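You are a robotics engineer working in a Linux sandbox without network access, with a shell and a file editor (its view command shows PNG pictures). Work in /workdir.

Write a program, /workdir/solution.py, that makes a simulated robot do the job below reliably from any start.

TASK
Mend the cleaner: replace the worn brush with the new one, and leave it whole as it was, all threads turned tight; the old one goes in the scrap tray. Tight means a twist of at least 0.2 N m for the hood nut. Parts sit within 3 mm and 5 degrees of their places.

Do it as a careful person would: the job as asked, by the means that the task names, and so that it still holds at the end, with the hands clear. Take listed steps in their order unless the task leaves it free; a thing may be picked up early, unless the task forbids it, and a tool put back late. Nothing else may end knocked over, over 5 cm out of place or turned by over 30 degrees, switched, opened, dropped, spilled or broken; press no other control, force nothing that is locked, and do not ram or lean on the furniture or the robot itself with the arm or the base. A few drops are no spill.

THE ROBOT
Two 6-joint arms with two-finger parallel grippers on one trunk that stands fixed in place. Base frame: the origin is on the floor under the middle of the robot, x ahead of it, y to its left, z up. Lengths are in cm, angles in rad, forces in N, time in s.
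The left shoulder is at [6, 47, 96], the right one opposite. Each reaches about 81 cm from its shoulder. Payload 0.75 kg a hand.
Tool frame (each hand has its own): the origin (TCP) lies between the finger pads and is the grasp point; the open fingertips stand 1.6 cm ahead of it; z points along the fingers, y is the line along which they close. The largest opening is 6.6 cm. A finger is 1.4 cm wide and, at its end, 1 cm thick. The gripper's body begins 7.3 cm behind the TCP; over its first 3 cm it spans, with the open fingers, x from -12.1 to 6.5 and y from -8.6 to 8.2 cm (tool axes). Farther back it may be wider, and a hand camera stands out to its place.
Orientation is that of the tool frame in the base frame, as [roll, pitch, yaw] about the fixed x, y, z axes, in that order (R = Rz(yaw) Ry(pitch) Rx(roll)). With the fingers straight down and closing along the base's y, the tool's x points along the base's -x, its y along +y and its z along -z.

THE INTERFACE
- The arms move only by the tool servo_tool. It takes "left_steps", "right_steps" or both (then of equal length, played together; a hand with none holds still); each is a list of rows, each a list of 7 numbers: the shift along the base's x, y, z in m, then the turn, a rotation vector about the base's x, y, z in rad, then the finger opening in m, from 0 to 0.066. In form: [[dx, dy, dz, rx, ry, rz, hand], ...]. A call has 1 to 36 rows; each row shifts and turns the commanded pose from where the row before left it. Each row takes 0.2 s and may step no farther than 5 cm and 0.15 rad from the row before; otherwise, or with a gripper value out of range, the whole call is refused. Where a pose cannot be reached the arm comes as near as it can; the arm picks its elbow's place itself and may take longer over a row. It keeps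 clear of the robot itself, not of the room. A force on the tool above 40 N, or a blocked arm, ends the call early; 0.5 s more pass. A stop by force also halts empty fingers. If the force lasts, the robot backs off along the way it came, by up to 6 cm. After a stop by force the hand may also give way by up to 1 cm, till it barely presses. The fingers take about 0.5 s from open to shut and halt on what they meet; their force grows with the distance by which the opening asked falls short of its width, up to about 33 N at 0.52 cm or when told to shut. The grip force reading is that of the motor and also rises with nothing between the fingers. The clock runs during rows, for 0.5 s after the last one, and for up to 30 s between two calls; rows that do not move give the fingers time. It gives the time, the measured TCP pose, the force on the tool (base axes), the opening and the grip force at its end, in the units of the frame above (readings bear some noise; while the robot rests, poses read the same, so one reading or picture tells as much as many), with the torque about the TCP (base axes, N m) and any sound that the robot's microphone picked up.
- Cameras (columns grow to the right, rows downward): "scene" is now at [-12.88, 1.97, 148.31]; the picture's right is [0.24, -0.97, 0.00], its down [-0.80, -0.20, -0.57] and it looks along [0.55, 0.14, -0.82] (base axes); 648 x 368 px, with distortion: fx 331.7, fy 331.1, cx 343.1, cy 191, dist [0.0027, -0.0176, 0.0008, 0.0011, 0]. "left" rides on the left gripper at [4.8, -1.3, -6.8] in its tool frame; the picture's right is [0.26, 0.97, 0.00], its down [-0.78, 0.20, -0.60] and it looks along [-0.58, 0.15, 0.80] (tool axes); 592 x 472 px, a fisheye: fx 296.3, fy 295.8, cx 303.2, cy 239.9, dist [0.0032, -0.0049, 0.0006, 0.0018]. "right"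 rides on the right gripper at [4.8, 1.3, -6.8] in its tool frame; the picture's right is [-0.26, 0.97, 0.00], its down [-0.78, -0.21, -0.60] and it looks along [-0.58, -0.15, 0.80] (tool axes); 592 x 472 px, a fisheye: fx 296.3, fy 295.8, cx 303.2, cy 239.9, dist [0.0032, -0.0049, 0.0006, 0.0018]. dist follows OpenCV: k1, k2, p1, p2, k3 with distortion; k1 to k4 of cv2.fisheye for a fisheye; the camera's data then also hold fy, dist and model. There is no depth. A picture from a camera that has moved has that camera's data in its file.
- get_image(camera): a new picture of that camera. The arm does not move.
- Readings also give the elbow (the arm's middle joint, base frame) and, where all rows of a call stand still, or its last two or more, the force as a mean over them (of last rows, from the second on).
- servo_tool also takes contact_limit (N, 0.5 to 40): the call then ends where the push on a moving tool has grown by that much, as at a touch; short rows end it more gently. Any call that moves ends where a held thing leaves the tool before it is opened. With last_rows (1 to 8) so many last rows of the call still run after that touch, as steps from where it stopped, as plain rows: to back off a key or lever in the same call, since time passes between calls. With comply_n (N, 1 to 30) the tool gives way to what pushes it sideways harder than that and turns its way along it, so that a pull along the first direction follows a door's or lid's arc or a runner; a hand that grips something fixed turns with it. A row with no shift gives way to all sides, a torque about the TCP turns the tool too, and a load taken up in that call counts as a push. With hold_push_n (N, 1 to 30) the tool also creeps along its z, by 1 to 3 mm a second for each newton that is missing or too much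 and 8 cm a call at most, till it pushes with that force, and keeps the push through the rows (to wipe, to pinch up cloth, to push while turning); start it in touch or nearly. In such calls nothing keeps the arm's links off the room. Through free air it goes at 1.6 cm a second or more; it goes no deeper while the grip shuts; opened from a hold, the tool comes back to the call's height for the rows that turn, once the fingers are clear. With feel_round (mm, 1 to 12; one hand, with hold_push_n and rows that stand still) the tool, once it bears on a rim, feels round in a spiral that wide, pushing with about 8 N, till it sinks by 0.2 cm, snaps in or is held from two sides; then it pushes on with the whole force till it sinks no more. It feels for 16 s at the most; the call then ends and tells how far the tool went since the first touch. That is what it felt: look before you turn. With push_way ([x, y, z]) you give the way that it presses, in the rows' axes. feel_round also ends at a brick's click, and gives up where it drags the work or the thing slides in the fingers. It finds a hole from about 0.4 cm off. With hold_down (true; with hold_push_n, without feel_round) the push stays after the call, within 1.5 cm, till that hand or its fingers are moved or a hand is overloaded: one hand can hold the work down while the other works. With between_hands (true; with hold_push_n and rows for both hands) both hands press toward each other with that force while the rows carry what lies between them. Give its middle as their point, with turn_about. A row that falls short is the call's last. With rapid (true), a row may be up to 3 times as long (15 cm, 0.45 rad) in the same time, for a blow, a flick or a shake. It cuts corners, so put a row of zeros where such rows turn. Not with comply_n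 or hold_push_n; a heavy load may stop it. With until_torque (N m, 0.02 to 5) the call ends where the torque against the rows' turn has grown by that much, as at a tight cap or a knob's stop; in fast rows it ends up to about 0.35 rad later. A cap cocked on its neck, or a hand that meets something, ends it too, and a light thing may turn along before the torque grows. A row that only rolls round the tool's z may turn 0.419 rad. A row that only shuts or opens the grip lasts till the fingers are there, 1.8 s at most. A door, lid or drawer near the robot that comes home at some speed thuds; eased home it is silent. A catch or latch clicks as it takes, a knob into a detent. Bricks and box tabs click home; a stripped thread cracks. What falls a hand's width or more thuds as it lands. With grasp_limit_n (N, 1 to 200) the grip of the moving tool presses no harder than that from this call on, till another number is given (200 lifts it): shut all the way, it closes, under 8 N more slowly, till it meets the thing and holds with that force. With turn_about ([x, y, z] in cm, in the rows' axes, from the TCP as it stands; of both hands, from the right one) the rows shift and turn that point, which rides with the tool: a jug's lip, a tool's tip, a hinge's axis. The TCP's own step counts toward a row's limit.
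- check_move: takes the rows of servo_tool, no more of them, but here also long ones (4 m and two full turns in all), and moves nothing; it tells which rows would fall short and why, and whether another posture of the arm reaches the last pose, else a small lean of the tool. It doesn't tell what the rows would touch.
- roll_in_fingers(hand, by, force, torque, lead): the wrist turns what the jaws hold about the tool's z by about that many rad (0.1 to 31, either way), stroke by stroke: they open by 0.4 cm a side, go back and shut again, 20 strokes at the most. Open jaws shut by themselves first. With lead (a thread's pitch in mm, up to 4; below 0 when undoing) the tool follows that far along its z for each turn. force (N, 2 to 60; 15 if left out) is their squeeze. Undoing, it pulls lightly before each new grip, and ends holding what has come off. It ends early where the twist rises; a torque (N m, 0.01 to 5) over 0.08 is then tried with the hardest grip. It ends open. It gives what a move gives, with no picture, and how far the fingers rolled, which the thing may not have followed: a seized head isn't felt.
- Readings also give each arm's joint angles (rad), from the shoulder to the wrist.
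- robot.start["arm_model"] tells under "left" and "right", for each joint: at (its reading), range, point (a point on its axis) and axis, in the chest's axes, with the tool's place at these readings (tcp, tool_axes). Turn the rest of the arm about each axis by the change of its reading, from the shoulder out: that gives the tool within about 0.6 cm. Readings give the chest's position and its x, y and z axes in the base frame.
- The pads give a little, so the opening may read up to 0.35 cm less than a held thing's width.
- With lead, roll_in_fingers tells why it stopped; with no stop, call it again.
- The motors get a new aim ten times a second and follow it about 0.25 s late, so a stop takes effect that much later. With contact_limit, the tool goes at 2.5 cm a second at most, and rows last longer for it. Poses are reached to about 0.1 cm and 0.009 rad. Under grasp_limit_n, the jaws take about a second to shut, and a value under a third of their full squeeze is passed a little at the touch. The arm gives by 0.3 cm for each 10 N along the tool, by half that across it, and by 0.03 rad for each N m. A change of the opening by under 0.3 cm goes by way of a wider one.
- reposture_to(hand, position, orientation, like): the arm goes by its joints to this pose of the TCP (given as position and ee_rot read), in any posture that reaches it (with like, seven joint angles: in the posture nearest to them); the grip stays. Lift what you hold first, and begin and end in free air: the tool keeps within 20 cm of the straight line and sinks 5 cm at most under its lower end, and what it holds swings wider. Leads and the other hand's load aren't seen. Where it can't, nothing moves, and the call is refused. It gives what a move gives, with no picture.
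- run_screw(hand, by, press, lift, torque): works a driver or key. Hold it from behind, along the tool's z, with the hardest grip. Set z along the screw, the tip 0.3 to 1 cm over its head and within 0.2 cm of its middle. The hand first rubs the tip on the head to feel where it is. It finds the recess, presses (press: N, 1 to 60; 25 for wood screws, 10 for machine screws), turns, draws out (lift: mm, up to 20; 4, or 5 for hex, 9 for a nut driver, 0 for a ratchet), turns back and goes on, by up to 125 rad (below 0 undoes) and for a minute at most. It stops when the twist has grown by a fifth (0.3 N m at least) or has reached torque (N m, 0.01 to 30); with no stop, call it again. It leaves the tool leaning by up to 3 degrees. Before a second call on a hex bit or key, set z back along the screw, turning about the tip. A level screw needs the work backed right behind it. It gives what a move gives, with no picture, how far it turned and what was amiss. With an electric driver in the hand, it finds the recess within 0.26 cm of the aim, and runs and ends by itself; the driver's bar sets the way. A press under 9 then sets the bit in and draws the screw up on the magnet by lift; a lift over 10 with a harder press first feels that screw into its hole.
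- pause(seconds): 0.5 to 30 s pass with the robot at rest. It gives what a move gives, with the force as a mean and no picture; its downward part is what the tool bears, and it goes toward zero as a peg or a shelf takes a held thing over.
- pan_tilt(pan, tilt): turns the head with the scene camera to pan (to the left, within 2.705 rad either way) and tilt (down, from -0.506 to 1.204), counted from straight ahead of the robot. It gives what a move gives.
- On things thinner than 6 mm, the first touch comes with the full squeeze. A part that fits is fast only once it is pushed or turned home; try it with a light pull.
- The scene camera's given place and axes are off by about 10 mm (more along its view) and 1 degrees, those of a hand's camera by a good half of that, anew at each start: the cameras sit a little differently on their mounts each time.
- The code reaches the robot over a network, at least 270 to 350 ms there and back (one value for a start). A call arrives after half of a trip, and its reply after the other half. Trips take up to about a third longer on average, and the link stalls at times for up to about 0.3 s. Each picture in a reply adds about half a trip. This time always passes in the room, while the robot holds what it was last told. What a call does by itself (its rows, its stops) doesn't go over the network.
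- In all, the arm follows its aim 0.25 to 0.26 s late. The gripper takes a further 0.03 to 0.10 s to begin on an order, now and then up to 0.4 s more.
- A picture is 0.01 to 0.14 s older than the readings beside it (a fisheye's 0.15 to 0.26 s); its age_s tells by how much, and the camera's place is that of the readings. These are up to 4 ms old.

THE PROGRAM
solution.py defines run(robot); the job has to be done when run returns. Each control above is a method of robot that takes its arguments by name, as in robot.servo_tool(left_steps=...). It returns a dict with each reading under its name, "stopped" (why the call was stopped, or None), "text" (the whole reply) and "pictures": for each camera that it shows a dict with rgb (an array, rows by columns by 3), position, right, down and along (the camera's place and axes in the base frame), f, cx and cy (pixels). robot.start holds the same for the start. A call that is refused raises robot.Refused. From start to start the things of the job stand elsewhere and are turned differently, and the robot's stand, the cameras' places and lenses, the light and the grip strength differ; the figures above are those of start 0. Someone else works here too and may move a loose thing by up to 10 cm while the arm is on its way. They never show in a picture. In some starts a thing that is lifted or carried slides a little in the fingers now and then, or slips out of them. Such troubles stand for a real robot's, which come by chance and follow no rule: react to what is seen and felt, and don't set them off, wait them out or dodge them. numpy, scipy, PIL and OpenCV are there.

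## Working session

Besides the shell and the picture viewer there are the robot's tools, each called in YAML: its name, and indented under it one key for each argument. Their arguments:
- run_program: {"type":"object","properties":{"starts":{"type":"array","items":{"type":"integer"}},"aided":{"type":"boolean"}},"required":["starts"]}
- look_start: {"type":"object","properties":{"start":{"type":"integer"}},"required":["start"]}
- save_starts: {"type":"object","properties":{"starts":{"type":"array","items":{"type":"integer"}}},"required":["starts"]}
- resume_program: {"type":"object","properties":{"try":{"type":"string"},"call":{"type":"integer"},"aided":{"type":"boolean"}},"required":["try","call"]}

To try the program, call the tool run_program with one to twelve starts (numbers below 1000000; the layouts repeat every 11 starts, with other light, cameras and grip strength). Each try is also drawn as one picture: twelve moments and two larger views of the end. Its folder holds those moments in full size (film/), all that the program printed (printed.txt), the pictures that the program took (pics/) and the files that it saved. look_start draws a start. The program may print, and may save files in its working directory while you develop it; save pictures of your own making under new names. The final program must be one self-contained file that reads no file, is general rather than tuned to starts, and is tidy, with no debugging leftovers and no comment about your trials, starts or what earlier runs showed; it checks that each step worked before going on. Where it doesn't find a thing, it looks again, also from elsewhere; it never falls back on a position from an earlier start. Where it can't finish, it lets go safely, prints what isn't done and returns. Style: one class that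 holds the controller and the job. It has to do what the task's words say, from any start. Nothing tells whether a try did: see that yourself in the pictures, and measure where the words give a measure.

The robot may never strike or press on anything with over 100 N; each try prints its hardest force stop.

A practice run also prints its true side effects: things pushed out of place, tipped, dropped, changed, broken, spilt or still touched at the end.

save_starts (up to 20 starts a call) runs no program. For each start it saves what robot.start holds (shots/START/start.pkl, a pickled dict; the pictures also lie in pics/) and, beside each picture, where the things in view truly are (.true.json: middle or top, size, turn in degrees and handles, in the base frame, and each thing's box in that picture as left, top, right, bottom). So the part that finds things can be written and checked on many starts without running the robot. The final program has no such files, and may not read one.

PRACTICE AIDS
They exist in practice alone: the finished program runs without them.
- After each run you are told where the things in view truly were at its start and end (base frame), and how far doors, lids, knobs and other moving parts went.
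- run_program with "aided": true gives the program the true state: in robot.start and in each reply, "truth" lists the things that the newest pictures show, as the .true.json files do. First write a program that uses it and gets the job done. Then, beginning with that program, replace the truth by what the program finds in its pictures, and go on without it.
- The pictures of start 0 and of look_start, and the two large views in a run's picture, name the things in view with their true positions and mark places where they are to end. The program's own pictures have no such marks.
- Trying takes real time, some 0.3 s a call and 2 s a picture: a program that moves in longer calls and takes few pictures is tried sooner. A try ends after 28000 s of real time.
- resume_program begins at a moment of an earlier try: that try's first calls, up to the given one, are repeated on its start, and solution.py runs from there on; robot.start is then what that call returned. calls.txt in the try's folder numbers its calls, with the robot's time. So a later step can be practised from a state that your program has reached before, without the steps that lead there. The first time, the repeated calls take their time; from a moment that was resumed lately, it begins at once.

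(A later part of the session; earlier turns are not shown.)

```bash
cd /workdir; sed -n 1,520p dev/mender.py
```

```text
"""Mends a tip cleaner: takes it apart, swaps the worn brush for the new one and puts it together again."""
from contextlib import suppress
from itertools import islice, product, tee
from types import SimpleNamespace

import cv2
import numpy as np
from numpy.linalg import inv, norm
from scipy.linalg import block_diag, eigh
from scipy.ndimage import gaussian_filter1d
from scipy.spatial import ConvexHull, KDTree
from scipy.spatial.transform import Rotation

UP = np.array([0.0, 0.0, 1.0])
QUARTER = np.pi / 2


def frame(origin=(0, 0, 0), turn=(0, 0, 0)):
    """A 4 x 4 pose from an origin and a rotation vector."""
    pose = np.eye(4)
    pose[:3, :3] = cv2.Rodrigues(np.array(turn, float))[0]
    pose[:3, 3] = origin
    return pose


def upright(x=0.0, y=0.0, z=0.0, yaw=0.0):
    return frame((x, y, z), (0, 0, yaw))


def yaw_of(pose):
    return np.arctan2(pose[1, 0], pose[0, 0])


def from_axes(axes, origin):
    return frame(origin, Rotation.from_matrix(np.transpose(axes)).as_rotvec())


def apply(pose, points):
    return np.asarray(points) @ pose[:3, :3].T + pose[:3, 3]


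def moved(pose, twist):
    """The pose shifted by twist[:3] and turned about its own origin by twist[3:]."""
    result = frame(turn=twist[3:]) @ pose
    result[:3, 3] = pose[:3, 3] + twist[:3]
    return result


def between(start, end):
    """The twist that moves one pose to another."""
    turn = Rotation.from_matrix(end[:3, :3] @ start[:3, :3].T).as_rotvec()
    return np.r_[end[:3, 3] - start[:3, 3], turn]


def unit(vectors):
    return vectors / (norm(vectors, axis=-1, keepdims=True) + 1e-12)


def project(picture, points):
    """Pixels of points given in the camera's axes."""
    x, y, z = np.moveaxis(points, -1, 0)
    k = picture["dist"]
    radius = np.hypot(x, y) + 1e-9
    if picture["model"] == "fisheye":
        angle = np.arctan2(radius, z)
        scale = angle * np.polyval([k[3], k[2], k[1], k[0], 1], angle ** 2) / radius
    else:
        z = np.maximum(z, 0.5 * radius)
        scale = np.polyval([k[4], k[1], k[0], 1], (radius / z) ** 2) / z
    return np.stack([x * scale * picture["f"] + picture["cx"], y * scale * picture["fy"] + picture["cy"]], -1)


def sample(image, pixels, outside=0.0):
    pixels = np.asarray(pixels, np.float32)
    if not pixels.size:
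        return np.zeros(pixels.shape[:-1] + image.shape[2:])
    return cv2.remap(image, pixels[..., 0], pixels[..., 1], cv2.INTER_LINEAR, borderValue=outside)


def log_colours(picture):
    return np.log(cv2.GaussianBlur(picture["rgb"].astype(np.float32), (0, 0), 0.7) + 8)


def colour_cast(picture):
    """A camera's cast, as logarithms, from a wide view, most of which is grey."""
    logs = log_colours(picture)
    return np.median(logs - logs[..., 1:2], (0, 1))


def in_picture(picture, pixels, margin=6):
    size = np.array(picture["rgb"].shape[1::-1])
    inside = np.all((pixels > margin) & (pixels < size - margin), -1)
    if picture["model"] == "fisheye":
        inside &= norm(pixels - size / 2, axis=-1) < 0.515 * size[0]
    return inside


def solid(corners, edges=np.zeros((0, 13)), side=None):
    """A convex piece: its corners, faces, edge samples and, if round, its side (radius, bottom, top, x).

    An edge sample is a point, its tangent, the normals of the two faces that meet there and a fillet radius.
    """
    corners = np.array(corners, float)
    faces = np.unique(ConvexHull(corners).equations.round(6), axis=0)
    return {"corners": corners, "faces": faces, "edges": edges, "side": side}


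def rim(radius, z, x, facing, count):
    angles = np.arange(count) * 2 * np.pi / count
    out = np.c_[np.cos(angles), np.sin(angles), np.zeros(count)]
    return np.c_[out * radius + [x, 0, z], np.cross(UP, out), np.tile(facing * UP, (count, 1)), out, np.zeros(count)]


def bores(holes, z, facing=1):
    rims = [rim(radius, z, x, facing, 12) for x, radius in holes]
    for edges in rims:
        edges[:, 9:12] = facing * UP
    return rims


def drum(radius, bottom, top, x=0.0, bore=None):
    count = 28 if radius > 1 else 12
    rims = [rim(radius, top, x, 1, count), rim(radius, bottom, x, -1, count)]
    holes = [(x, bore)] if bore else []
    edges = np.vstack(rims + bores(holes, top) + bores(holes, bottom, -1))
    return solid(np.vstack(rims)[:, :3], edges, (radius, bottom, top, x))


def block(length, width, bottom, top, fillet=0.0, holes=()):
    half = np.array([length, width, top - bottom]) / 2
    middle = UP * (top + bottom) / 2
    edges = bores(holes, top)
    for along, (first, second) in enumerate([(1, 2), (2, 0), (0, 1)]):
        count = max(2, int(round(half[along])) * 4)
        tangent = np.eye(3)[along]
        steps = np.linspace(-1, 1, count)[:, None] * tangent * (half[along] - fillet - 0.25)
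        for a in (-np.eye(3)[first], np.eye(3)[first]):
            for b in (-np.eye(3)[second], np.eye(3)[second]):
                points = middle + (a + b) * (half - fillet) + steps
                edges.append(np.c_[points, np.tile([*tangent, *a, *b, fillet], (count, 1))])
    signs = np.array([[a, b, c] for a in (-1, 1) for b in (-1, 1) for c in (-1, 1)])
    return solid(middle + signs * half, np.vstack(edges))


def outline(piece, eye):
    """A piece's edges as seen from eye: points, tangents, outward directions, and which are seen, which bound it."""
    edges = piece["edges"]
    points, tangents, first, second, fillet = edges[:, :3], edges[:, 3:6], edges[:, 6:9], edges[:, 9:12], edges[:, 12:]
    rays = unit(eye - points)
    facing = np.c_[np.sum(first * rays, 1), np.sum(second * rays, 1)]
    outward = unit(np.cross(tangents, rays))
    outward *= np.where(np.sum(outward * (first + second), 1) < 0, -1, 1)[:, None]
    bounding = (facing.max(1) > 0.03) & (facing.min(1) < 0.03)
    seen = bounding | ((facing.min(1) > 0.03) & (fillet[:, 0] == 0))
    points = points + fillet * outward
    if piece["side"]:
        radius, bottom, top, x = piece["side"]
        distance = np.hypot(eye[0] - x, eye[1])
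        heights = np.linspace(bottom, top, 4 + 2 * int(top - bottom))[1:-1]
        sides = np.repeat([-1, 1], len(heights))
        angles = np.arctan2(eye[1], eye[0] - x) + sides * np.arccos(min(1, radius / distance))
        out = np.c_[np.cos(angles), np.sin(angles), 0 * angles]
        clear = np.full(len(out), distance > 1.5 * radius + 1)
        points = np.vstack([points, out * radius + [x, 0, 0] + np.tile(heights, 2)[:, None] * UP])
        tangents, outward = np.vstack([tangents, 0 * out + UP]), np.vstack([outward, out])
        seen, bounding = np.r_[seen, clear], np.r_[bounding, clear]
    return points, tangents, outward, seen, bounding


def screened(piece, eye, points, margin):
    """Which points the piece, grown by margin, hides from eye."""
    faces = piece["faces"]
    start = faces[:, :3] @ eye + faces[:, 3] - margin
    slope = (points - eye) @ faces[:, :3].T
    crossing = -start / np.where(slope == 0, 1e-12, slope)
    enter = np.where(slope < 0, crossing, -np.inf).max(-1)
    leave = np.where(slope >= 0, crossing, np.inf).min(-1)
    return (enter < leave) & (enter < 1) & (leave > 0)


def match_edges(picture, points, tangents, outward, reach, dark_inside=False):
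    """Looks across each edge (camera axes) for a step in colour: its offset in pixels, its weight, pixels per cm."""
    pixels = project(picture, points)
    along = unit(project(picture, points + 0.01 * tangents) - pixels)
    across = along[:, ::-1] * [-1, 1]
    scale = np.sum((project(picture, points + 0.01 * outward) - pixels) * across, 1) / 0.01
    across *= np.sign(scale)[:, None]
    offsets = np.arange(-reach - 2, reach + 2.1, 0.5)
    line = pixels[:, None] + offsets[:, None] * across[:, None]
    profile = sum(sample(picture["tone"], line + shift * along[:, None]) for shift in (-1, 0, 1)) / 3
    slope = 2 * gaussian_filter1d(profile, 1.2, axis=1, order=1)[:, 3:-3]
    strength = np.maximum(slope.sum(2), 0) / 3 ** 0.5 if dark_inside else norm(slope, axis=2)
    before, here, after, offsets = strength[:, :-2], strength[:, 1:-1], strength[:, 2:], offsets[4:-4]
    peaks = (here > before) & (here >= after) & (here > 0.012)
    best = np.arange(len(points)), np.argmax(peaks * np.sqrt(here) * np.exp(-1.4 * (offsets / reach) ** 2), 1)
    before, here, after = before[best], here[best], after[best]
    offset = offsets[best[1]] + 0.25 * (before - after) / np.minimum(before - 2 * here + after, -1e-9)
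    return np.where(peaks[best], offset, 0), peaks[best] * np.minimum(here / 0.06, 1), np.abs(scale)


def least_gap(pieces, others):
    """A lower bound of the distance between two sets of pieces in the same axes; below 0 where they overlap."""
    def apart(first, second):
        return (second["corners"] @ first["faces"][:, :3].T + first["faces"][:, 3]).min(0).max()

    return min(max(apart(piece, other), apart(other, piece)) for piece, other in product(pieces, others))


def placed(piece, pose):
    normals = piece["faces"][:, :3] @ pose[:3, :3].T
    return {"corners": apply(pose, piece["corners"]),
            "faces": np.c_[normals, piece["faces"][:, 3] - normals @ pose[:3, 3]]}


def corners_of(thing):
    return np.vstack([piece["corners"] for piece in thing.pieces])


def silhouette(thing, eye, depth):
    """Points of a thing's outline as seen from eye, in its axes, and steps of some depth outward from them."""
    points, _, outward, _, bounding = map(np.concatenate, zip(*(outline(piece, eye) for piece in thing.pieces)))
    for piece in thing.pieces:
        bounding &= ~screened(piece, eye, 2 * (points + depth * outward) - eye, 0)
    return points[bounding], depth * outward[bounding]


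def top_of(thing):
    """The point over a thing's middle at the height of its highest corner."""
    middle = apply(thing.pose, thing.pieces[0]["corners"].mean(0))
    return np.r_[middle[:2], apply(thing.pose, corners_of(thing))[:, 2].max()]


def levelled(thing):
    """The pose that a thing takes on the bench once it no longer leans on anything."""
    return thing.pose if thing.round else upright(*top_of(thing)[:2], 0, yaw_of(thing.pose))


def on_side(thing, pose):
    return thing.kind == "hood" and abs(pose[2, 2]) < 0.7


def grip_axes(thing, pose):
    """The axes, in a thing's own, in which it is gripped: the hood on its side is taken by its top and its foot."""
    middle = frame(thing.pieces[0]["corners"].mean(0))
    return middle @ frame(turn=(-QUARTER * np.sign(pose[2, 1]) * on_side(thing, pose), 0, 0)) @ inv(middle)


def hold_of(thing, lean):
    """The grip's height, the fingertips' reach past it and its width, for a hand that leans on a thing."""
    leans, *columns = zip(*thing.grips)
    return [np.interp(abs(lean), leans, column) for column in columns]


def holes_of(thing):
    """Where its pins go into a part."""
    height = STUD_TOP - thing.entry if thing.kind == "hood" else 0
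    return np.array([(x, 0, height) for x in ((0,) if thing.round else (-STUD_X, STUD_X))])


def resting(thing, tilt=(0, 0)):
    """The pose of a thing that is tipped about its x and y and lies on the origin."""
    pose = frame(turn=(*tilt, 0)) @ frame(-thing.pieces[0]["corners"].mean(0))
    return frame(-UP * apply(pose, corners_of(thing))[:, 2].min()) @ pose


def fanned(thing, attitude, reach):
    """An attitude, turned about the vertical to either side, where that changes the thing's outline."""
    step = 0.25 if thing.round else 0.1
    count = 0 if thing.round and abs(attitude[2, 2]) > 0.9 else round(reach / step)
    return [upright(yaw=index * step) @ attitude for index in range(-count, count + 1)]


def either_way(*tilts):
    return [(0, 0)] + [(sign * x, sign * y) for x, y in tilts for sign in (1, -1)]


def cuboid(xs, ys, zs):
    return solid(list(product(xs, ys, zs)))


def grid(centre, reach, step):
    """Points round a centre, out to reach (x, y, z)."""
    axes = [np.arange(-round(r / step), round(r / step) + 1) * step for r in reach]
    return np.stack(np.meshgrid(*axes), -1).reshape(-1, 3) + centre


def spread(*deviations):
    return np.diag(np.square(deviations))


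# The cleaner's axes: origin on the bench under its middle, x along it, y towards the arm, z up. Lengths in cm.
STUD_X, STUD_TOP, SPINDLE_X, SPINDLE_TOP, CLEANER_TOP = 5.6, 12.0, 1.725, 9.8, 12.6
HOOD_WIDTH, HOOD_HEIGHT = 5.2, 6.1
PITCH, THREAD = 0.1, 0.65
PULL = 3.8
# Readings of the wrist's torque (N m), which hold about 0.05 of friction: on the seat, jammed, tight, not to be passed.
SEATED_TORQUE, JAM_TORQUE, TIGHT_TORQUE, FULL_TORQUE = 0.14, 0.19, 0.27, 0.38

# seat: height of the underside when fitted; entry: that height when the holes meet their pins;
# grips: for some leans of the hand on the part (rad), the grip's height, the fingertips' reach past it, and its width;
# tilts: how it may come to lie, as turns about its x and y.
HUB = drum(0.76, 2.97, 4.6, bore=0.38)
TUMBLES = either_way((0, QUARTER)) + [(0, np.pi)]
BRUSH = dict(seat=4.4, entry=SPINDLE_TOP, round=True, tilts=TUMBLES,
             grips=[(0, 3.85, 0.4, 1.5), (0.5, 4.05, 0.4, 1.5), (0.6, 1.9, 0.8, 2.85), (1.6, 1.7, 0.8, 2.85),
                    (2.4, 1.1, 0.8, 2.85), (3.1, 0.8, 0.6, 2.85)])
PLATE = dict(entry=STUD_TOP, round=False,
             tilts=either_way((0.4, 0), (0.8, 0), (1.4, 0), (0, 0.14), (0, 0.28), (0, 0.45)))
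PARTS = {
    "base": dict(colour="grey", seat=0.0, round=False, pieces=[
        block(16.0, 8.4, -0.5, 4.3, fillet=0.55), cuboid((-10.3, 10.3), (-1.4, 1.4), (0, 0.4))] + [
        piece for side in (-1, 1) for piece in (
            drum(0.59, 4.3, 9.3, side * STUD_X), drum(0.25, 9.3, 11.95, side * STUD_X),
            drum(0.57, 4.3, 4.4, side * SPINDLE_X), drum(0.29, 4.4, 9.78, side * SPINDLE_X))]),
    "tray": dict(colour="gold", seat=0.0, entry=0.0, round=False, tilts=either_way(),
                 pieces=[block(9.0, 9.0, 0, 2.3, fillet=0.3)]),
    "brush": dict(BRUSH, colour="gold", pieces=[drum(1.5, 0, 2.97, bore=0.38), HUB]),
    "worn brush": dict(BRUSH, colour="grey", pieces=[drum(1.355, 0, 2.97, bore=0.38), HUB]),
    "bridge": dict(PLATE, colour="grey", seat=9.3, grips=[(0, 0.55, 0.4, 2.4), (0.8, 0.87, 0.4, 2.4)], pieces=[
        block(13.2, 2.42, 0, 0.8, holes=[(x, 0.35) for x in (-STUD_X, -SPINDLE_X, SPINDLE_X, STUD_X)] + [(0, 0.58)])]),
    "guard": dict(PLATE, colour="red", seat=10.4, grips=[(0, 0.55, 0.4, 3.2), (0.8, 0.87, 0.4, 3.2)], pieces=[
        block(13.4, 3.2, 0, 0.8, holes=[(-STUD_X, 0.35), (STUD_X, 0.35), (0, 0.5)])]),
    "hood": dict(colour="grey", seat=4.3, entry=STUD_TOP - 5.8, round=False,
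                 tilts=either_way((0, 0.14), (0.2, 0), (0.45, 0), (0, 0.35), (0.5, 0.3), (0.5, -0.3), (QUARTER, 0)),
                 grips=[(0, 4.4, 0.4, HOOD_WIDTH), (0.8, 4.7, 0.4, HOOD_WIDTH)], pieces=[
                     block(14.6, HOOD_WIDTH, 0, HOOD_HEIGHT, holes=[(-STUD_X, 0.375), (STUD_X, 0.375), (0, 0.8)])]),
    "nut": dict(colour="grey", seat=11.2, entry=STUD_TOP, round=True, tilts=TUMBLES,
                grips=[(0, 0.9, 0.4, 2.5), (0.8, 1.2, 0.7, 2.5), (1.6, 0.9, 0.8, 2.5), (2.4, 0.5, 0.6, 2.5),
                       (3.1, 0.7, 0.4, 2.5)],
                pieces=[drum(1.26, 0.4, 1.4, bore=0.36), drum(0.75, 0, 0.4, bore=0.34)]),
}

# The hand, in tool axes. A finger's y counts outward from its own face.
FINGERTIP = 1.6
HAND = [cuboid((-2.9, 2.9), (-8.6, 8.6), (-10.8, -7.3)), cuboid((2.9, 6.6), (-2.6, 0), (-10.2, -6.6)),
        cuboid((-12.1, -2.9), (-2.5, 2.5), (-15, -10)), cuboid((-3.8, 3.8), (-3.8, 3.8), (-23, -10.8))]
FINGER_BULK = [[(x, y, 1.0) for x in (-0.8, 1.0) for y in (0, 1)]
               + [(x, y, z) for x in (-3.1, 3.1) for y in (0.5, 3) for z in (-5, -7.3)]]
FINGER_SHADE = [[(x, y, 1.62) for x in (-0.09, 0.91) for y in (0, 0.2)]
                + [(x, y, -4.6) for x in (-2.35, 2.25) for y in (0.6, 3)],
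                [(x, y, z) for y in (0.6, 2.8) for x, z in (
                    (1.5, -2.6), (2.2, -3.0), (2.65, -3.8), (2.75, -7.5), (-2.3, -7.5), (-2.3, -4.6))]]
# A finger's outline in the hand's camera: from, to, outward, samples.
FINGER_EDGES = [((0.71, -0.007, 1.6), (0.11, -0.007, 1.6), (0, -1, 0), 8),
                ((-0.16, 0.016, 1.37), (-1.705, 0.458, -3.01), (-1, -1, 0), 30),
                ((0.946, 0.304, 1.355), (1.447, 1.358, -1.03), (0, 1, 1), 20)]

# The arm: its six joints among the seven readings; how far each sags, trails its command and gives for 1 N cm (rad).
JOINTS = [0, 1, 3, 4, 5, 6]
SAG = np.array([0.0, 21.0, 6.0, 0.0, 0.0, 0.0]) * 1e-3
FRICTION = np.array([2.7, 13.0, 4.4, 3.8, 4.5, 2.4]) * 1e-3
GIVE = np.array([10.0, 7.0, 5.5, 55.0, 18.0, 100.0]) * 1e-5
WRIST_TO_TCP, WRIST_REACH = 19.97, 59.0
TRUNK = cuboid((-25, 21), (-60, 60), (0, 85.5))
GENTLE_GRIP, FIRM_GRIP, BEARING = 10, 200, 14
OPEN, CLEARANCE = 6.6, 1.6
# Angles (rad): half a stroke of the wrist, the most for forearm and wrist, the wrist's least bend, the hand's leans.
ROLL_SPAN, ROLL_LIMITS, LEAST_BEND = 2.5, (2.9, 2.7), 0.3
MAX_LEAN, RIGHTING_LEAN = 0.9, 1.25
STANDBY = {"left": (30, 45, 112), "right": (25, -25, 108)}
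TRIES, STROKES = 5, 16
TIP_ERROR, WIDTH_ERROR, HELD_MARGIN = 0.6, 0.35, 0.2
FAIR_MATCH, GOOD_MATCH, SURE_MATCH, CLOSE_MATCH = 0.45, 0.65, 0.75, 0.85
DOWN = frame(turn=(0, np.pi, 0))
ASIDE = upright(20, 9, 22) @ DOWN

# How far a thing may be from where it is thought to be, by where it is: shifts (cm) and turns (rad).
PLAY = {"fixed": spread(*[0.002] * 3, *[1e-4] * 3), "cleaner": spread(0.06, 0.06, 0.04, 0.002, 0.002, 0.008),
        "bench": spread(1.0, 1.0, 0.1, 0.005, 0.005, 0.2), "astray": spread(1.0, 1.0, 0.4, 0.1, 0.1, 0.2),
        "hand": spread(0.4, 0.05, 0.4, 0.015, 0.03, 0.02)}
LOOSE = ("bench", "astray")
BENCH = grid((0, 0, 0), (32, 24, 0), 1.0)
# Grades of a place to park: cost, margin round the part, room and lean of the hand, whether it spares others' places.
PARKING_GRADES = [(0, 2.2, 0.7, 0.06, True), (5, 1.4, 0.7, 0.06, True), (40, 1.0, 0.4, 0.13, True),
                  (80, 1.0, 0.4, 0.13, False), (120, 0.7, 0.15, 0.5, False)]
# Places from which to look over the bench: x, y and the wrist's roll.
LOOKOUTS = [(4, 2, 1.0), (-12, 8, 1.0), (18, 8, 1.0), (0, 6, -0.8), (0, 0, 2.4), (-14, 0, 2.4), (14, 2, 2.4),
            (-4, 2, -2.2)]


class Mender:
    """Changes the cleaner's worn brush with the left arm, guided by the hand's camera."""

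    def __init__(self, robot):
        self.robot = robot
        self.reading = robot.start
        model = robot.start["arm_model"]["left"]
        chest = np.array(robot.start["chest position"])
        self.zero = np.array(model["at"])[JOINTS]
        self.limits = np.array(model["range"])[JOINTS]
        self.pivots = np.array(model["point"])[JOINTS] + chest
        self.axes = unit(np.array(model["axis"])[JOINTS])
        self.tool = from_axes(model["tool_axes"], model["tcp"] + chest)
        self.mount = inv(self.tool) @ self.given_pose(robot.start["pictures"]["left"])
        self.casts = {camera: colour_cast(picture) for camera, picture in robot.start["pictures"].items()}
        self.opening = OPEN
        self.command, self.aim = self.joints, self.forward(self.joints)[0]
        self.drive = np.array([np.zeros(6), SAG, FRICTION])
        self.drive_doubt = spread(*[0.1] * 3, *[0.004] * 3, *(0.002 + 0.2 * SAG), *(0.3 * FRICTION))
        self.reset_model(np.eye(4))
        self.things, self.held = [], None
        self.free, self.foreign = np.zeros(len(BENCH), bool), np.zeros(len(BENCH), bool)
        self.base = self.add("base", "fixed")
        self.hood, self.guard, self.bridge = (self.add(kind, "cleaner") for kind in ("hood", "guard", "bridge"))
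        self.nuts = [self.add("nut", "cleaner", x) for x in (-STUD_X, STUD_X)]
        self.brushes = [self.add("brush", "cleaner", x) for x in (-SPINDLE_X, SPINDLE_X)]
        self.new_brush, self.tray, self.worn_brush = self.add("brush", None), self.add("tray", None), None

    def reset_model(self, stand):
        """Starts the arm's model afresh from a rough pose of the robot in the cleaner's axes."""
        self.stand = self.head = stand
        self.offsets, self.flange, self.last_seen_from = np.zeros(6), np.eye(4), self.joints
        self.doubt = spread(0.01, *[0.03] * 4, 0.02, 1.5, 1.5, 1.5, 0.04, *[0.04] * 3, *[0.004] * 3)

    def add(self, kind, place, x=0.0):
        thing = SimpleNamespace(**PARTS[kind], kind=kind, place=place, spread=PLAY.get(place), parking=None,
                                fallen=False, match=0.0)
        thing.pose = thing.prior = thing.home = upright(x, 0, thing.seat)
        thing.width = hold_of(thing, 0)[2] if "grips" in PARTS[kind] else None
        self.things.append(thing)
        return thing

    def note(self, thing, place, pose):
        """Notes where a thing is. The pose of one in the hand is in tool axes."""
        thing.place, thing.pose, thing.prior, thing.spread = place, pose, pose, PLAY.get(place)
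        if place == "hand" or thing is self.held:
            self.held, thing.fallen = thing if place == "hand" else None, place is None

    # ---- Kinematics

    @property
    def joints(self):
        return np.array(self.reading["left_joint angles"])[JOINTS]

    @property
    def hand(self):
        return self.kinematics(self.joints)[0]

    def forward(self, joints):
        """The tool's pose in the base frame as the motors have it, with each joint's axis and pivot."""
        chain, axes, pivots = np.eye(4), [], []
        for axis, pivot, angle in zip(self.axes, self.pivots, joints - self.zero):
            axes.append(chain[:3, :3] @ axis)
            pivots.append(apply(chain, pivot))
            link = frame(turn=axis * angle)
            link[:3, 3] = pivot - link[:3, :3] @ pivot
            chain = chain @ link
        return chain @ self.tool, np.array(axes), np.array(pivots)

    def kinematics(self, joints, point=(0, 0, 0)):
        """The tool's true pose in the cleaner's axes, and the Jacobian of a point on it."""
        pose, axes, pivots = self.forward(joints + self.offsets)
        pose = self.stand @ pose @ self.flange
        axes = axes @ self.stand[:3, :3].T
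        return pose, np.c_[np.cross(axes, apply(pose, point) - apply(self.stand, pivots)), axes].T

    def solve(self, goal, joints):
        """Joint angles for a pose, with elbow and wrist bent the usual way, or None where the arm can't take it."""
        for _ in range(50):
            pose, jacobian = self.kinematics(joints)
            error = between(pose, goal)
            if norm(error) < 1e-4:
                return joints if np.all((self.limits.T - joints) * [[-1], [1]] > 0.05) else None
            step = np.linalg.solve(jacobian, error)
            joints = joints + step / max(1, np.abs(step[:5]).max() / 0.2)
            joints[2] = max(joints[2], 0.1)
            if joints[4] < 0:
                joints[3:] += np.pi, -2 * joints[4], np.pi
            joints[3:] = (joints[3:] + np.pi) % (2 * np.pi) - np.pi
        return None

    def within_reach(self, pose):
        """The pose, leaned towards the shoulder as far as the reach needs, about the grip or the held part's holes."""
        pivot = apply(self.held.pose, holes_of(self.held).mean(0)) if self.held else UP * (FINGERTIP - 0.4)
        centre = apply(pose, pivot)
        wrist, shoulder = apply(pose, -WRIST_TO_TCP * UP) - centre, apply(self.stand, self.pivots[1]) - centre
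        least = (wrist @ wrist + shoulder @ shoulder - WRIST_REACH ** 2) / (2 * norm(wrist) * norm(shoulder))
        angle, widest = np.arccos(np.clip([unit(wrist) @ unit(shoulder), least], -1, 1))
        if angle <= widest:
            return pose
        return frame(centre, unit(np.cross(wrist, shoulder)) * (angle - widest)) @ frame(-centre) @ pose

    # ---- Motion

    def loads(self, joints):
        """The share of its full sag that each joint shows: the shoulder's grows as the arm stretches."""
        return np.array([1, norm((self.forward(joints)[2][4] - self.pivots[1])[:2]) / WRIST_REACH, 1, 1, 1, 1])

    def aim_for(self, joints):
        """The pose to command so that the arm, but for friction, rests at these joint angles."""
        drift, sag, _ = self.drive
        return moved(self.forward(joints - sag * self.loads(joints))[0], -drift)

    def send(self, commands, **options):
        """Plays joint commands, one a row. Tells whether they ran to the end."""
        for first in range(0, len(commands), 36):
            batch = commands[first:first + 36]
            aims = [self.aim, *map(self.aim_for, batch)]
            rows = [[*(step[:3] / 100).tolist(), *step[3:].tolist(), self.opening / 100]
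                    for step in map(between, aims, aims[1:])]
            self.reading = self.robot.servo_tool(left_steps=rows, **options)
            self.command, self.aim = batch[-1], aims[-1]
            if self.reading["stopped"]:
                self.command, self.aim = self.joints, self.aim_for(self.joints)
                self.drive_doubt[:6, :6] += spread(0.2, 0.2, 0.6, 0.015, 0.015, 0.01)
                return False
        return True

    def follow(self, path, free=True):
        """Leads each joint along a path by as much as its friction holds it back, then lets it rest there."""
        path = np.array([self.joints, *path])
        steps = np.diff(path, axis=0)
        ways = np.sign(steps) * (np.abs(steps).sum(0) > 0.25 * FRICTION)
        led = list(path[1:] + ways * self.drive[2])
        finished = self.send([path[0] + ways[0] * self.drive[2], *led, led[-1], led[-1], path[-1]])
        if self.held and not self.is_holding():
            raise RuntimeError(f"the {self.held.kind} left the fingers")
        if not finished:
            raise RuntimeError(self.reading["stopped"])
        landed = self.reading["left_force"][2] > BEARING
```

```bash
cd /workdir; sed -n 520,940p dev/mender.py
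```

```text
        landed = self.reading["left_force"][2] > BEARING
        if free and norm(between(self.hand, self.kinematics(path[-1])[0])[:3]) > (1.0 if landed else 2.5):
            self.send(path[::-1])
            raise RuntimeError("the arm fell short of its place")
        if free:
            self.learn_drive(path[-1], ways[-1], np.abs(path[-1] - path[0]))

    def learn_drive(self, goal, ways, travel):
        """Corrects the estimates of drift, sag and friction by where a move in free air ended (a Kalman filter)."""
        pose, axes, pivots = self.forward(goal)
        jacobian = np.c_[np.cross(axes, pose[:3, 3] - pivots), axes].T
        effects = np.c_[np.eye(6), jacobian * self.loads(goal), -jacobian * ways]
        self.drive_doubt += spread(*[0.015 + 0.1 * travel[:3].max()] * 3, *[0.0004] * 3,
                                   *(0.003 * travel[:5]), 0, *(0.01 * FRICTION))
        noise = spread(*[0.045] * 3, *[0.002] * 3) + jacobian @ spread(*(0.4 * FRICTION)) @ jacobian.T
        gain = self.drive_doubt @ effects.T @ inv(effects @ self.drive_doubt @ effects.T + noise)
        self.drive += (gain @ between(pose, self.forward(self.joints)[0])).reshape(3, 6)
        self.drive[2] = np.clip(self.drive[2], 0.5 * FRICTION, 1.6 * FRICTION)
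        self.drive_doubt -= gain @ effects @ self.drive_doubt

    def joints_for(self, pose, seed=None):
        joints = self.solve(self.within_reach(pose), self.joints if seed is None else seed)
        if joints is None:
            raise RuntimeError("a pose is out of the arm's reach")
        return joints

    @staticmethod
    def eased(rows):
        """Shares of a way, one a row, that start and end gently and step by 1 / rows at most."""
        count = int(np.ceil(rows)) + 2
        speeds = np.minimum(np.minimum(np.arange(1, count + 1), np.arange(count, 0, -1)), 3)
        return np.cumsum(speeds) / speeds.sum()

    def glide(self, goal, pace=1.5, free=True):
        """Moves along a straight line, by pace cm a row at most."""
        start = self.hand
        twist = between(start, goal)
        path = [self.joints]
        for share in self.eased(max(norm(twist[:3]) / pace, norm(twist[3:]) / 0.08)):
            path.append(self.joints_for(moved(start, twist * share), path[-1]))
        self.follow(path[1:], free)

    def settle(self, goal, aside=0.12, height=0.12):
        """Glides to a pose until the hand is within the given errors (cm) of it."""
        for attempt in range(9):
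            error = between(self.hand, self.within_reach(goal))
            slack = 1 + max(0, attempt - 3) / 5
            if norm(error[:2]) < aside * slack and abs(error[2]) < height * slack and norm(error[3:]) < 0.02 * slack:
                return
            self.glide(goal)
        raise RuntimeError("the hand didn't get to its place")

    def swing(self, goal):
        """Moves to a pose by the joints, which keeps the wrist's roll within its range."""
        start, end, path = self.joints, self.joints_for(goal), []
        roll = end[5] - start[5]
        if abs(roll) > 1:
            path = [np.r_[start[:5], start[5] + roll * share] for share in self.eased(abs(roll) / 0.4)]
            start = path[-1]
        change = np.abs(end - start)
        rows = max(norm(goal[:3, 3] - self.hand[:3, 3]) / 3, norm(change[[0, 3, 5]], 1) / 0.12, change.max() / 0.1)
        self.follow(path + [start + (end - start) * share for share in self.eased(rows)])

    def at_safe_height(self, pose):
        """The pose, raised until the fingers and their load pass over the cleaner, even if the hand swings upright."""
        points = np.array([FINGERTIP * UP, *(apply(self.held.pose, corners_of(self.held)) if self.held else [])])
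        hanging = apply(pose, -WRIST_TO_TCP * UP)[2] - WRIST_TO_TCP - points[:, 2].max()
        return frame(UP * max(0, CLEANER_TOP + 2 - min(hanging, *apply(pose, points)[:, 2]))) @ pose

    def rise(self):
        raised = self.at_safe_height(self.hand)
        if raised[2, 3] > self.hand[2, 3] + 0.5:
            self.glide(raised, free=False)

    def travel(self, goal):
        """Goes up, across and down to a pose."""
        self.rise()
        raised = self.at_safe_height(goal)
        self.swing(raised)
        if raised[2, 3] > goal[2, 3]:
            self.glide(goal, pace=2.5)

    def set_fingers(self, opening, force=FIRM_GRIP):
        self.opening = min(opening, OPEN)
        self.reading = self.robot.servo_tool(left_steps=[[0.0] * 6 + [self.opening / 100]], grasp_limit_n=force)

    def open_for(self, thing):
        if self.opening != min(thing.width + CLEARANCE, OPEN):
            self.set_fingers(thing.width + CLEARANCE)

    def is_holding(self, thing=None):
        """Whether the fingers are shut on something as wide as a thing. The hood may also sit askew between them."""
        thing, gap = thing or self.held, self.reading["left_finger_gap"]
        widest = OPEN - 0.2 if thing is self.hood else thing.width + WIDTH_ERROR
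        return self.opening == 0 and thing.width - 0.5 < gap < widest

    def roll(self, angle, step=0.4, **options):
        """Rolls the wrist to an angle. Tells whether it got there."""
        start = self.command
        rows = int(np.ceil(abs(angle - start[5]) / step))
        return self.send([np.r_[start[:5], roll] for roll in np.linspace(start[5], angle, rows + 1)], **options)

    def stand_by(self, side):
        """Takes an arm out of the way, fingers down. This also makes its commanded pose known."""
        self.reading = self.robot.reposture_to(hand=side, position=list(STANDBY[side]), orientation=[np.pi, 0.0, np.pi],
                                               like=self.robot.start[f"{side}_joint angles"])
        if side == "left":
            self.command, self.aim = self.joints, frame(STANDBY[side]) @ DOWN

    # ---- Seeing

    @staticmethod
    def given_pose(picture):
        return from_axes([picture["right"], picture["down"], picture["along"]], picture["position"])

    def take_picture(self, camera="left"):
        picture = dict(self.robot.get_image(camera=camera)["pictures"][camera])
        picture["tone"], picture["cast"] = np.sqrt(picture["rgb"].astype(np.float32) / 255 + 0.01), self.casts[camera]
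        picture["pose"] = self.hand @ self.mount if camera == "left" else self.head @ self.given_pose(picture)
        return picture

    @staticmethod
    def fingers(shapes, opening):
        return [solid((np.array(shape) + [0, opening / 2, 0]) * [1, side, 1]) for shape in shapes for side in (-1, 1)]

    def hand_in(self, picture):
        return picture["pose"] @ inv(self.mount) if picture and picture["model"] == "fisheye" else self.hand

    def world_pose(self, thing, picture=None):
        return self.hand_in(picture) @ thing.pose if thing is self.held else thing.pose

    def screens(self, picture):
        """Every piece that may hide another in a picture: its owner, the piece, its pose and a margin."""
        found = [(thing, piece, self.world_pose(thing, picture), -0.03)
                 for thing in self.things if thing.place for piece in thing.pieces]
        if picture["model"] == "fisheye":
            fingers = self.fingers(FINGER_SHADE, self.reading["left_finger_gap"])
            return found + [(None, piece, self.hand_in(picture), 0.1) for piece in fingers]
        return found + [(None, piece, self.hand, 0.5) for piece in HAND + self.fingers(FINGER_BULK, self.opening)]

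    def colours(self, picture, *ignore):
        """Each pixel's colour, and how red, gold, grey or like the bench it is; NaN where a known thing is in front."""
        logs = log_colours(picture) - picture["cast"]
        hidden = ~in_picture(picture, np.moveaxis(np.indices(logs.shape[:2])[::-1], 0, -1), margin=2)
        known = np.zeros(hidden.shape, np.uint8)
        for owner, piece, pose, _ in self.screens(picture):
            corners = apply(inv(picture["pose"]) @ pose, piece["corners"])
            if owner is None or (not any(owner is thing for thing in ignore) and corners[:, 2].min() > 0):
                pixels = project(picture, np.linspace(corners[:, None], corners, 5).reshape(-1, 3))
                cv2.fillConvexPoly(known, cv2.convexHull(pixels.round().astype(np.int32)), 1)
        logs[hidden | (known > 0)] = np.nan
        red = np.clip((logs[..., 0] - logs[..., 1] - 0.45) / 0.2, 0, 1)
        gold = np.clip((logs[..., 1] - logs[..., 2] - 0.35) / 0.2, 0, 1) * (1 - red)
        around = self.seen_at(picture, logs, BENCH[np.all(np.abs(BENCH) < (24, 16, 1), 1)])
        around = np.vstack([around[np.isfinite(around[:, 0])], np.log([100, 130, 150])])
        warmth = around[:, 0] - around[:, 2]
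        bench = np.median(around[warmth <= np.quantile(warmth, 0.2) + 0.1], 0).astype(np.float32)
        shades = np.float32([[1, -0.5, 0], [0, 1, -1], [-1, -0.5, 0]])
        warmer, greener, darker = np.moveaxis((logs - bench) @ shades, -1, 0)
        green = np.clip((greener - 0.12) / 0.1, 0, 1)
        other = np.clip(np.max([(warmer - 0.08) / 0.14, green, (darker - 0.7) / 0.3], 0), 0, 1)
        grey = other * (1 - red) * (1 - gold) * (1 - green)
        return {"any": logs, "red": red, "gold": gold, "grey": grey, "bench": 1 - other}

    @staticmethod
    def seen_at(picture, image, points):
        pixels = project(picture, apply(inv(picture["pose"]), points))
        values = sample(image, pixels.reshape(len(points), -1, 2), (np.nan,) * 3)
        return values.reshape(pixels.shape[:-1] + image.shape[2:])

    def search(self, picture, image, thing, centres, attitudes):
        """A few poses at which a thing's outline parts its colour in image from the rest, the best first.

        In an image of full colours, any step across the outline counts.
        """
        corners, depth, found = corners_of(thing), 0.35 if picture["model"] == "fisheye" else 0.55, []
        if image.ndim == 2:
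            nearby = cv2.dilate(np.nan_to_num(image), np.ones((15, 15)))
            step = np.ptp(corners, 0)[:2].min() / 3
            probes = grid(apply(attitudes[0], corners.mean(0)), (step, step, 0), step)
            centres = centres[np.any(self.seen_at(picture, nearby, centres[:, None] + probes) > 0.5, 1)]
        cells = np.unique(np.round(centres / (3 if thing.round else 6)), axis=0, return_inverse=True)[1].ravel()
        for cell, attitude in product(np.unique(cells), attitudes):
            spots = centres[cells == cell]
            eye = apply(inv(frame(spots.mean(0)) @ attitude), picture["pose"][:3, 3])
            points, steps = silhouette(thing, eye, depth)
            points, steps = spots[:, None] + apply(attitude, points), steps @ attitude[:3, :3].T
            inner, outer = self.seen_at(picture, image, points - steps), self.seen_at(picture, image, points + steps)
            contrast = inner - outer if image.ndim == 2 else np.minimum(norm(inner - outer, axis=-1) / 0.3, 1)
            level = attitude[:3, np.argmin(np.abs(attitude[2, :2]))]
            weights = (steps @ np.c_[level, np.cross(level, UP)]) ** 2
            weights /= weights.sum(0) + 1e-9
            scores = np.mean(np.nan_to_num(contrast) @ weights / np.maximum(np.isfinite(contrast) @ weights, 0.6), 1)
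            if scores.max() > 0.35:
                found.append((scores.max(), frame(spots[scores >= scores.max() - 0.01].mean(0)) @ attitude))
        poses = []
        for _, pose in sorted(found, key=lambda hit: -hit[0]):
            if len(poses) < 4 and all(norm(pose[:3, 3] - other[:3, 3]) > 2 for other in poses):
                poses.append(pose)
        return poses

    def fit(self, picture, camera_spread, things, first_reach, prior=None):
        """Fits the camera's pose and those of the things to their edges, sought within first_reach pixels.

        Returns the camera's spread and the match: the share of the edges found, for the direction in which it is least.
        """
        priors = [picture["pose"] if prior is None else prior] + [thing.prior for thing in things]
        firmness = block_diag(*map(inv, [camera_spread] + [thing.spread for thing in things]))
        for reach in [*np.geomspace(first_reach, 2, 3 + int(first_reach / 3)).round(), 2]:
            poses = [picture["pose"]] + [thing.pose for thing in things]
            normal, pull = firmness.copy(), firmness @ np.concatenate([*map(between, poses, priors)])
            screens, eye = self.screens(picture), picture["pose"][:3, 3]
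            shown, found = 2.0 * np.eye(2), np.eye(2)
            for index, thing in enumerate(things, 1):
                pose = self.world_pose(thing, picture)
                points, tangents, outward = self.visible_edges(picture, thing, pose, screens)
                if not len(points):
                    continue
                view = inv(picture["pose"]) @ pose
                offset, weight, scale = match_edges(
                    picture, apply(view, points), tangents @ view[:3, :3].T, outward @ view[:3, :3].T, reach)
                push = outward @ thing.pose[:3, :3].T
                hits = push[(weight > 0.25) & (np.abs(offset) < 1.3), :2]
                shown, found = shown + push[:, :2].T @ push[:, :2], found + hits.T @ hits
                rows = np.zeros((len(points), len(pull)))
                rows[:, 6 * index:6 * index + 6] = np.c_[push, np.cross(points @ thing.pose[:3, :3].T, push)]
                if thing is not self.held:
                    rows[:, :6] = -np.c_[push, np.cross(apply(pose, points) - eye, push)]
                rows *= scale[:, None]
                weight = weight / (1 + (offset / max(0.6, reach / 3)) ** 2) / max(1.0, reach / 3) ** 2
                normal += rows.T @ (rows * weight[:, None])
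                pull += rows.T @ (weight * offset)
            covariance = inv(normal)
            twists = (covariance @ pull).reshape(-1, 6)
            picture["pose"] = moved(picture["pose"], twists[0])
            for thing, twist in zip(things, twists[1:]):
                thing.pose = moved(thing.pose, twist)
        return covariance[:6, :6], eigh(found, shown)[0][0]

    def fit_cleaner(self, picture, camera_spread, first_reach, prior=None, shifts=((0, 0, 0),)):
        """Fits the camera to the cleaner and the parts on it, from the best of some shifted starts."""
        marks = [thing for thing in self.things if thing.place in ("fixed", "cleaner")]
        start, fits = picture["pose"], []
        for shift in shifts:
            picture["pose"] = frame(shift) @ start
            for thing in marks:
                thing.pose = thing.prior
            after, match = self.fit(picture, camera_spread, marks, first_reach, prior)
            fits.append((match, after, picture["pose"], [thing.pose for thing in marks]))
            if match > CLOSE_MATCH:
                break
        picture["match"], after, picture["pose"], poses = max(fits, key=lambda fit: fit[0])
        for thing, pose in zip(marks, poses):
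            thing.pose = pose
        return after

    @staticmethod
    def visible_edges(picture, thing, pose, screens):
        """Points, tangents and outward directions, in a thing's axes, of those of its edges that a picture shows."""
        eye = picture["pose"][:3, 3]
        parts = [outline(piece, apply(inv(pose), eye)) for piece in thing.pieces]
        points, tangents, outward, seen, _ = map(np.concatenate, zip(*parts))
        owners = np.repeat([id(piece) for piece in thing.pieces], [len(part[0]) for part in parts])
        world = apply(pose, points)
        seen &= in_picture(picture, project(picture, apply(inv(picture["pose"]), world)))
        if thing.kind in ("base", "hood") and not on_side(thing, pose):
            seen &= points[:, 2] > 0.6
        for owner, piece, place, margin in screens:
            check = seen & ((owner is not thing) | (owners != id(piece)))
            if owner and owner is not thing and owner.place == "hand":
                margin = HELD_MARGIN
            seen[check] = ~screened(piece, apply(inv(place), eye), apply(inv(place), world[check]), margin)
        return points[seen], tangents[seen], outward[seen]

    def calibrate_camera(self):
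        """Finds how the camera sits on the hand from the outlines of the fingers at several openings."""
        views, fits = [], []
        for opening in (5.0, 3.5, 2.0, OPEN):
            self.set_fingers(opening)
            edges = []
            for side, (index, (start, end, outward, count)) in product((-1, 1), enumerate(FINGER_EDGES)):
                if side > 0 or index == 2 or opening > (6.0, 3.4)[index]:
                    points = np.linspace(start, end, count) + [0, opening / 2, 0]
                    edges.append(np.c_[points, np.tile([*unit(points[1] - points[0]), *outward], (count, 1))]
                                 * np.tile([1, side, 1], 3))
            views.append((self.take_picture(), *np.split(np.vstack(edges), 3, axis=1)))
        for shift in sorted(grid(0, (2, 2, 2), 1), key=norm):
            fits.append(self.fit_mount(views, frame(shift) @ self.mount))
            if fits[-1][0] > CLOSE_MATCH:
                break
        match, mount = max(fits, key=lambda fit: fit[0])
        if match < GOOD_MATCH:
            raise RuntimeError("the fingers weren't made out in the hand's camera")
        self.mount = mount

    def fit_mount(self, views, mount):
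        """Fits the camera's pose on the hand to the fingers' edges. Returns the share of them found, and the pose."""
        prior = inv(spread(0.8, 0.8, 0.8, 0.02, 0.02, 0.02))
        for reach in (35, 25, 15, 8, 5, 3, 2, 2):
            normal, pull, found = prior.copy(), prior @ between(mount, self.mount), []
            for picture, points, tangents, outward in views:
                rays, turn = points - mount[:3, 3], mount[:3, :3]
                across = unit(np.cross(tangents, rays))
                across *= np.sign(np.sum(across * outward, 1))[:, None]
                offset, weight, scale = match_edges(picture, rays @ turn, tangents @ turn, across @ turn, reach, True)
                found.append((weight > 0.25) & (np.abs(offset) < 1))
                rows = -np.c_[across, np.cross(rays, across)] * scale[:, None]
                weight = weight / (1 + (offset / max(0.5, reach / 3)) ** 2) / max(0.7, reach / 3) ** 2
                normal += rows.T @ (rows * weight[:, None])
                pull += rows.T @ (weight * offset)
            mount = moved(mount, np.linalg.solve(normal, pull))
        return np.concatenate(found).mean(), mount

    def look(self, reach=7, picture=None):
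        """Measures the cleaner and the held part in a new picture, and corrects the arm's model by it.

        The model is a Kalman filter over the joints' offsets, the robot's stand and the hand's seat on the wrist.
        """
        picture = picture or self.take_picture()
        self.doubt[:6, :6] += spread(*(0.0005 + 0.004 * np.abs(self.joints - self.last_seen_from)))
        self.last_seen_from = self.joints
        hand, jacobian = self.kinematics(self.joints, self.mount[:3, 3])
        expected, axes = hand @ self.mount, hand[:3, :3].T
        effects = np.c_[jacobian, np.eye(6)[:, :3], np.r_[np.cross(UP, expected[:3, 3]), UP],
                        np.c_[axes, 0 * axes].T, np.c_[np.cross(axes, expected[:3, 3] - hand[:3, 3]), axes].T]
        before = effects @ self.doubt @ effects.T + spread(*[0.03] * 3, *[0.0012] * 3)
        after = self.fit_cleaner(picture, before, reach, expected)
        if picture["match"] < FAIR_MATCH:
            picture["pose"] = expected
            after = self.fit_cleaner(picture, before, 2 * reach)
        if picture["match"] < FAIR_MATCH:
            picture["pose"] = expected
        else:
            gain = self.doubt @ effects.T @ inv(before)
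            change = gain @ between(expected, picture["pose"])
            self.doubt -= gain @ (before - after) @ gain.T
            self.offsets += change[:6]
            self.stand = upright(*change[6:10]) @ self.stand
            self.flange = self.flange @ frame(change[10:13], change[13:])
        if self.held:
            self.measure_held(picture)
        return picture

    def measure_held(self, picture):
        """Fits the held part's pose in the fingers, also where it has slid."""
        thing, start, fits = self.held, self.held.pose, []
        for along, deeper in product((0, -0.5, 0.5), (0, 0.4, 0.8)):
            thing.pose = frame((along, 0, deeper)) @ start
            fits.append((self.fit(picture, PLAY["fixed"], [thing], 10)[1], thing.pose))
            if fits[-1][0] > GOOD_MATCH:
                break
        thing.match, pose = max(fits, key=lambda fit: fit[0])
        thing.pose = pose if thing.match > FAIR_MATCH else start

    # ---- Finding

    def find_cleaner(self):
        """Finds the cleaner from the head, then closely from the hand. Failing that, tries from other places."""
        pan, tilt = self.robot.start["head pan, tilt"]
        for turn in (0.0, 0.15, -0.15, 0.5, -0.5, 0.9, -0.9):
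            if turn:
                self.stand_by("left")
                self.robot.pan_tilt(pan=pan + turn, tilt=tilt)
            if self.sight_cleaner_from_head() and self.sight_cleaner_from_hand(np.clip(4 * turn, -1, 1)):
                return
        raise RuntimeError("the cleaner wasn't found")

    def shifts_to_try(self, picture, nearer, along):
        """Shifts of the camera that the guard's colour leaves in doubt: towards the guard, and along it."""
        ray = unit(self.guard.home[:3, 3] - picture["pose"][:3, 3])
        return [depth * ray + (x, 0, 0) for depth, x in product(nearer, along)]

    def sight_cleaner_from_head(self):
        """Tries the largest red patches for the guard, and sets the cleaner's axes by the one whose edges fit."""
        self.reset_model(np.eye(4))
        picture = self.take_picture("scene")
        given = picture["pose"]
        red = self.colours(picture, *self.things)["red"]
        _, _, stats, middles = cv2.connectedComponentsWithStats((red > 0.5).astype(np.uint8))
        for u, v in middles[1:][np.argsort(-stats[1:, cv2.CC_STAT_AREA])[:4]]:
            picture["pose"] = given
            ray = np.array([(u - picture["cx"]) / picture["f"], (v - picture["cy"]) / picture["fy"], 1])
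            centres = apply(given, np.arange(60, 130, 3)[:, None] * ray)[:, None] + grid(-0.4 * UP, (0.8, 0.8, 0), 0.4)
            poses = self.search(picture, red, self.guard, centres.reshape(-1, 3),
                                [upright(yaw=yaw) for yaw in np.arange(0, np.pi, 0.1)])
            if not poses:
                continue
            pose = poses[0] @ upright(yaw=np.pi if apply(inv(poses[0]), self.pivots[1])[1] < 0 else 0)
            picture["pose"] = self.guard.home @ inv(pose) @ given
            self.fit_cleaner(picture, spread(20, 20, 20, 1e-4, 1e-4, 0.2), 6,
                             shifts=self.shifts_to_try(picture, (0, 8, -8, 16), (0, -1.5, 1.5)))
            if picture["match"] > GOOD_MATCH:
                self.reset_model(picture["pose"] @ inv(given))
                self.map_bench(picture)
                return True
        return False

    def sight_cleaner_from_hand(self, turn):
        """Corrects the cleaner's axes by the guard, then calibrates the arm's model on several views of the cleaner."""
        self.swing(upright(-5, 3, CLEANER_TOP + 10, turn) @ DOWN)
        picture = self.take_picture()
        centres = grid(self.guard.home[:3, 3], (7, 7, 0), 0.5)[:, None] + grid(0, (0, 0, 6), 1)
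        poses = self.search(picture, self.colours(picture, *self.things)["red"], self.guard, centres.reshape(-1, 3),
                            [upright(yaw=yaw) for yaw in np.linspace(-0.24, 0.24, 9)])
        if not poses:
            return False
        picture["pose"] = self.guard.home @ inv(poses[0]) @ picture["pose"]
        shifts = self.shifts_to_try(picture, (1.5, 0, 3, -1.5), sorted(np.linspace(-3, 3, 11), key=abs))
        self.fit_cleaner(picture, spread(3, 3, 3, 0.06, 0.06, 0.06), 14, shifts=shifts)
        if picture["match"] < GOOD_MATCH:
            return False
        seen = picture["pose"] @ inv(self.mount)
        self.stand = frame(seen[:3, 3] - self.hand[:3, 3]) @ self.stand
        shifts = self.kinematics(self.joints)[1][:3]
        self.doubt[:6, :6] = inv(inv(self.doubt[:6, :6]) + shifts.T @ shifts / TIP_ERROR ** 2)
        self.look(picture=picture)
        for x, y, z, yaw in ((-3, -1, 6, 1.2), (3, -1, 5, 2.2), (-3, 4, 4, -0.8)):
            self.swing(upright(x, y, CLEANER_TOP + z, yaw) @ DOWN)
            picture = self.look(reach=10)
            if picture["match"] < GOOD_MATCH:
                self.glide(frame(UP * 5) @ self.hand)
```

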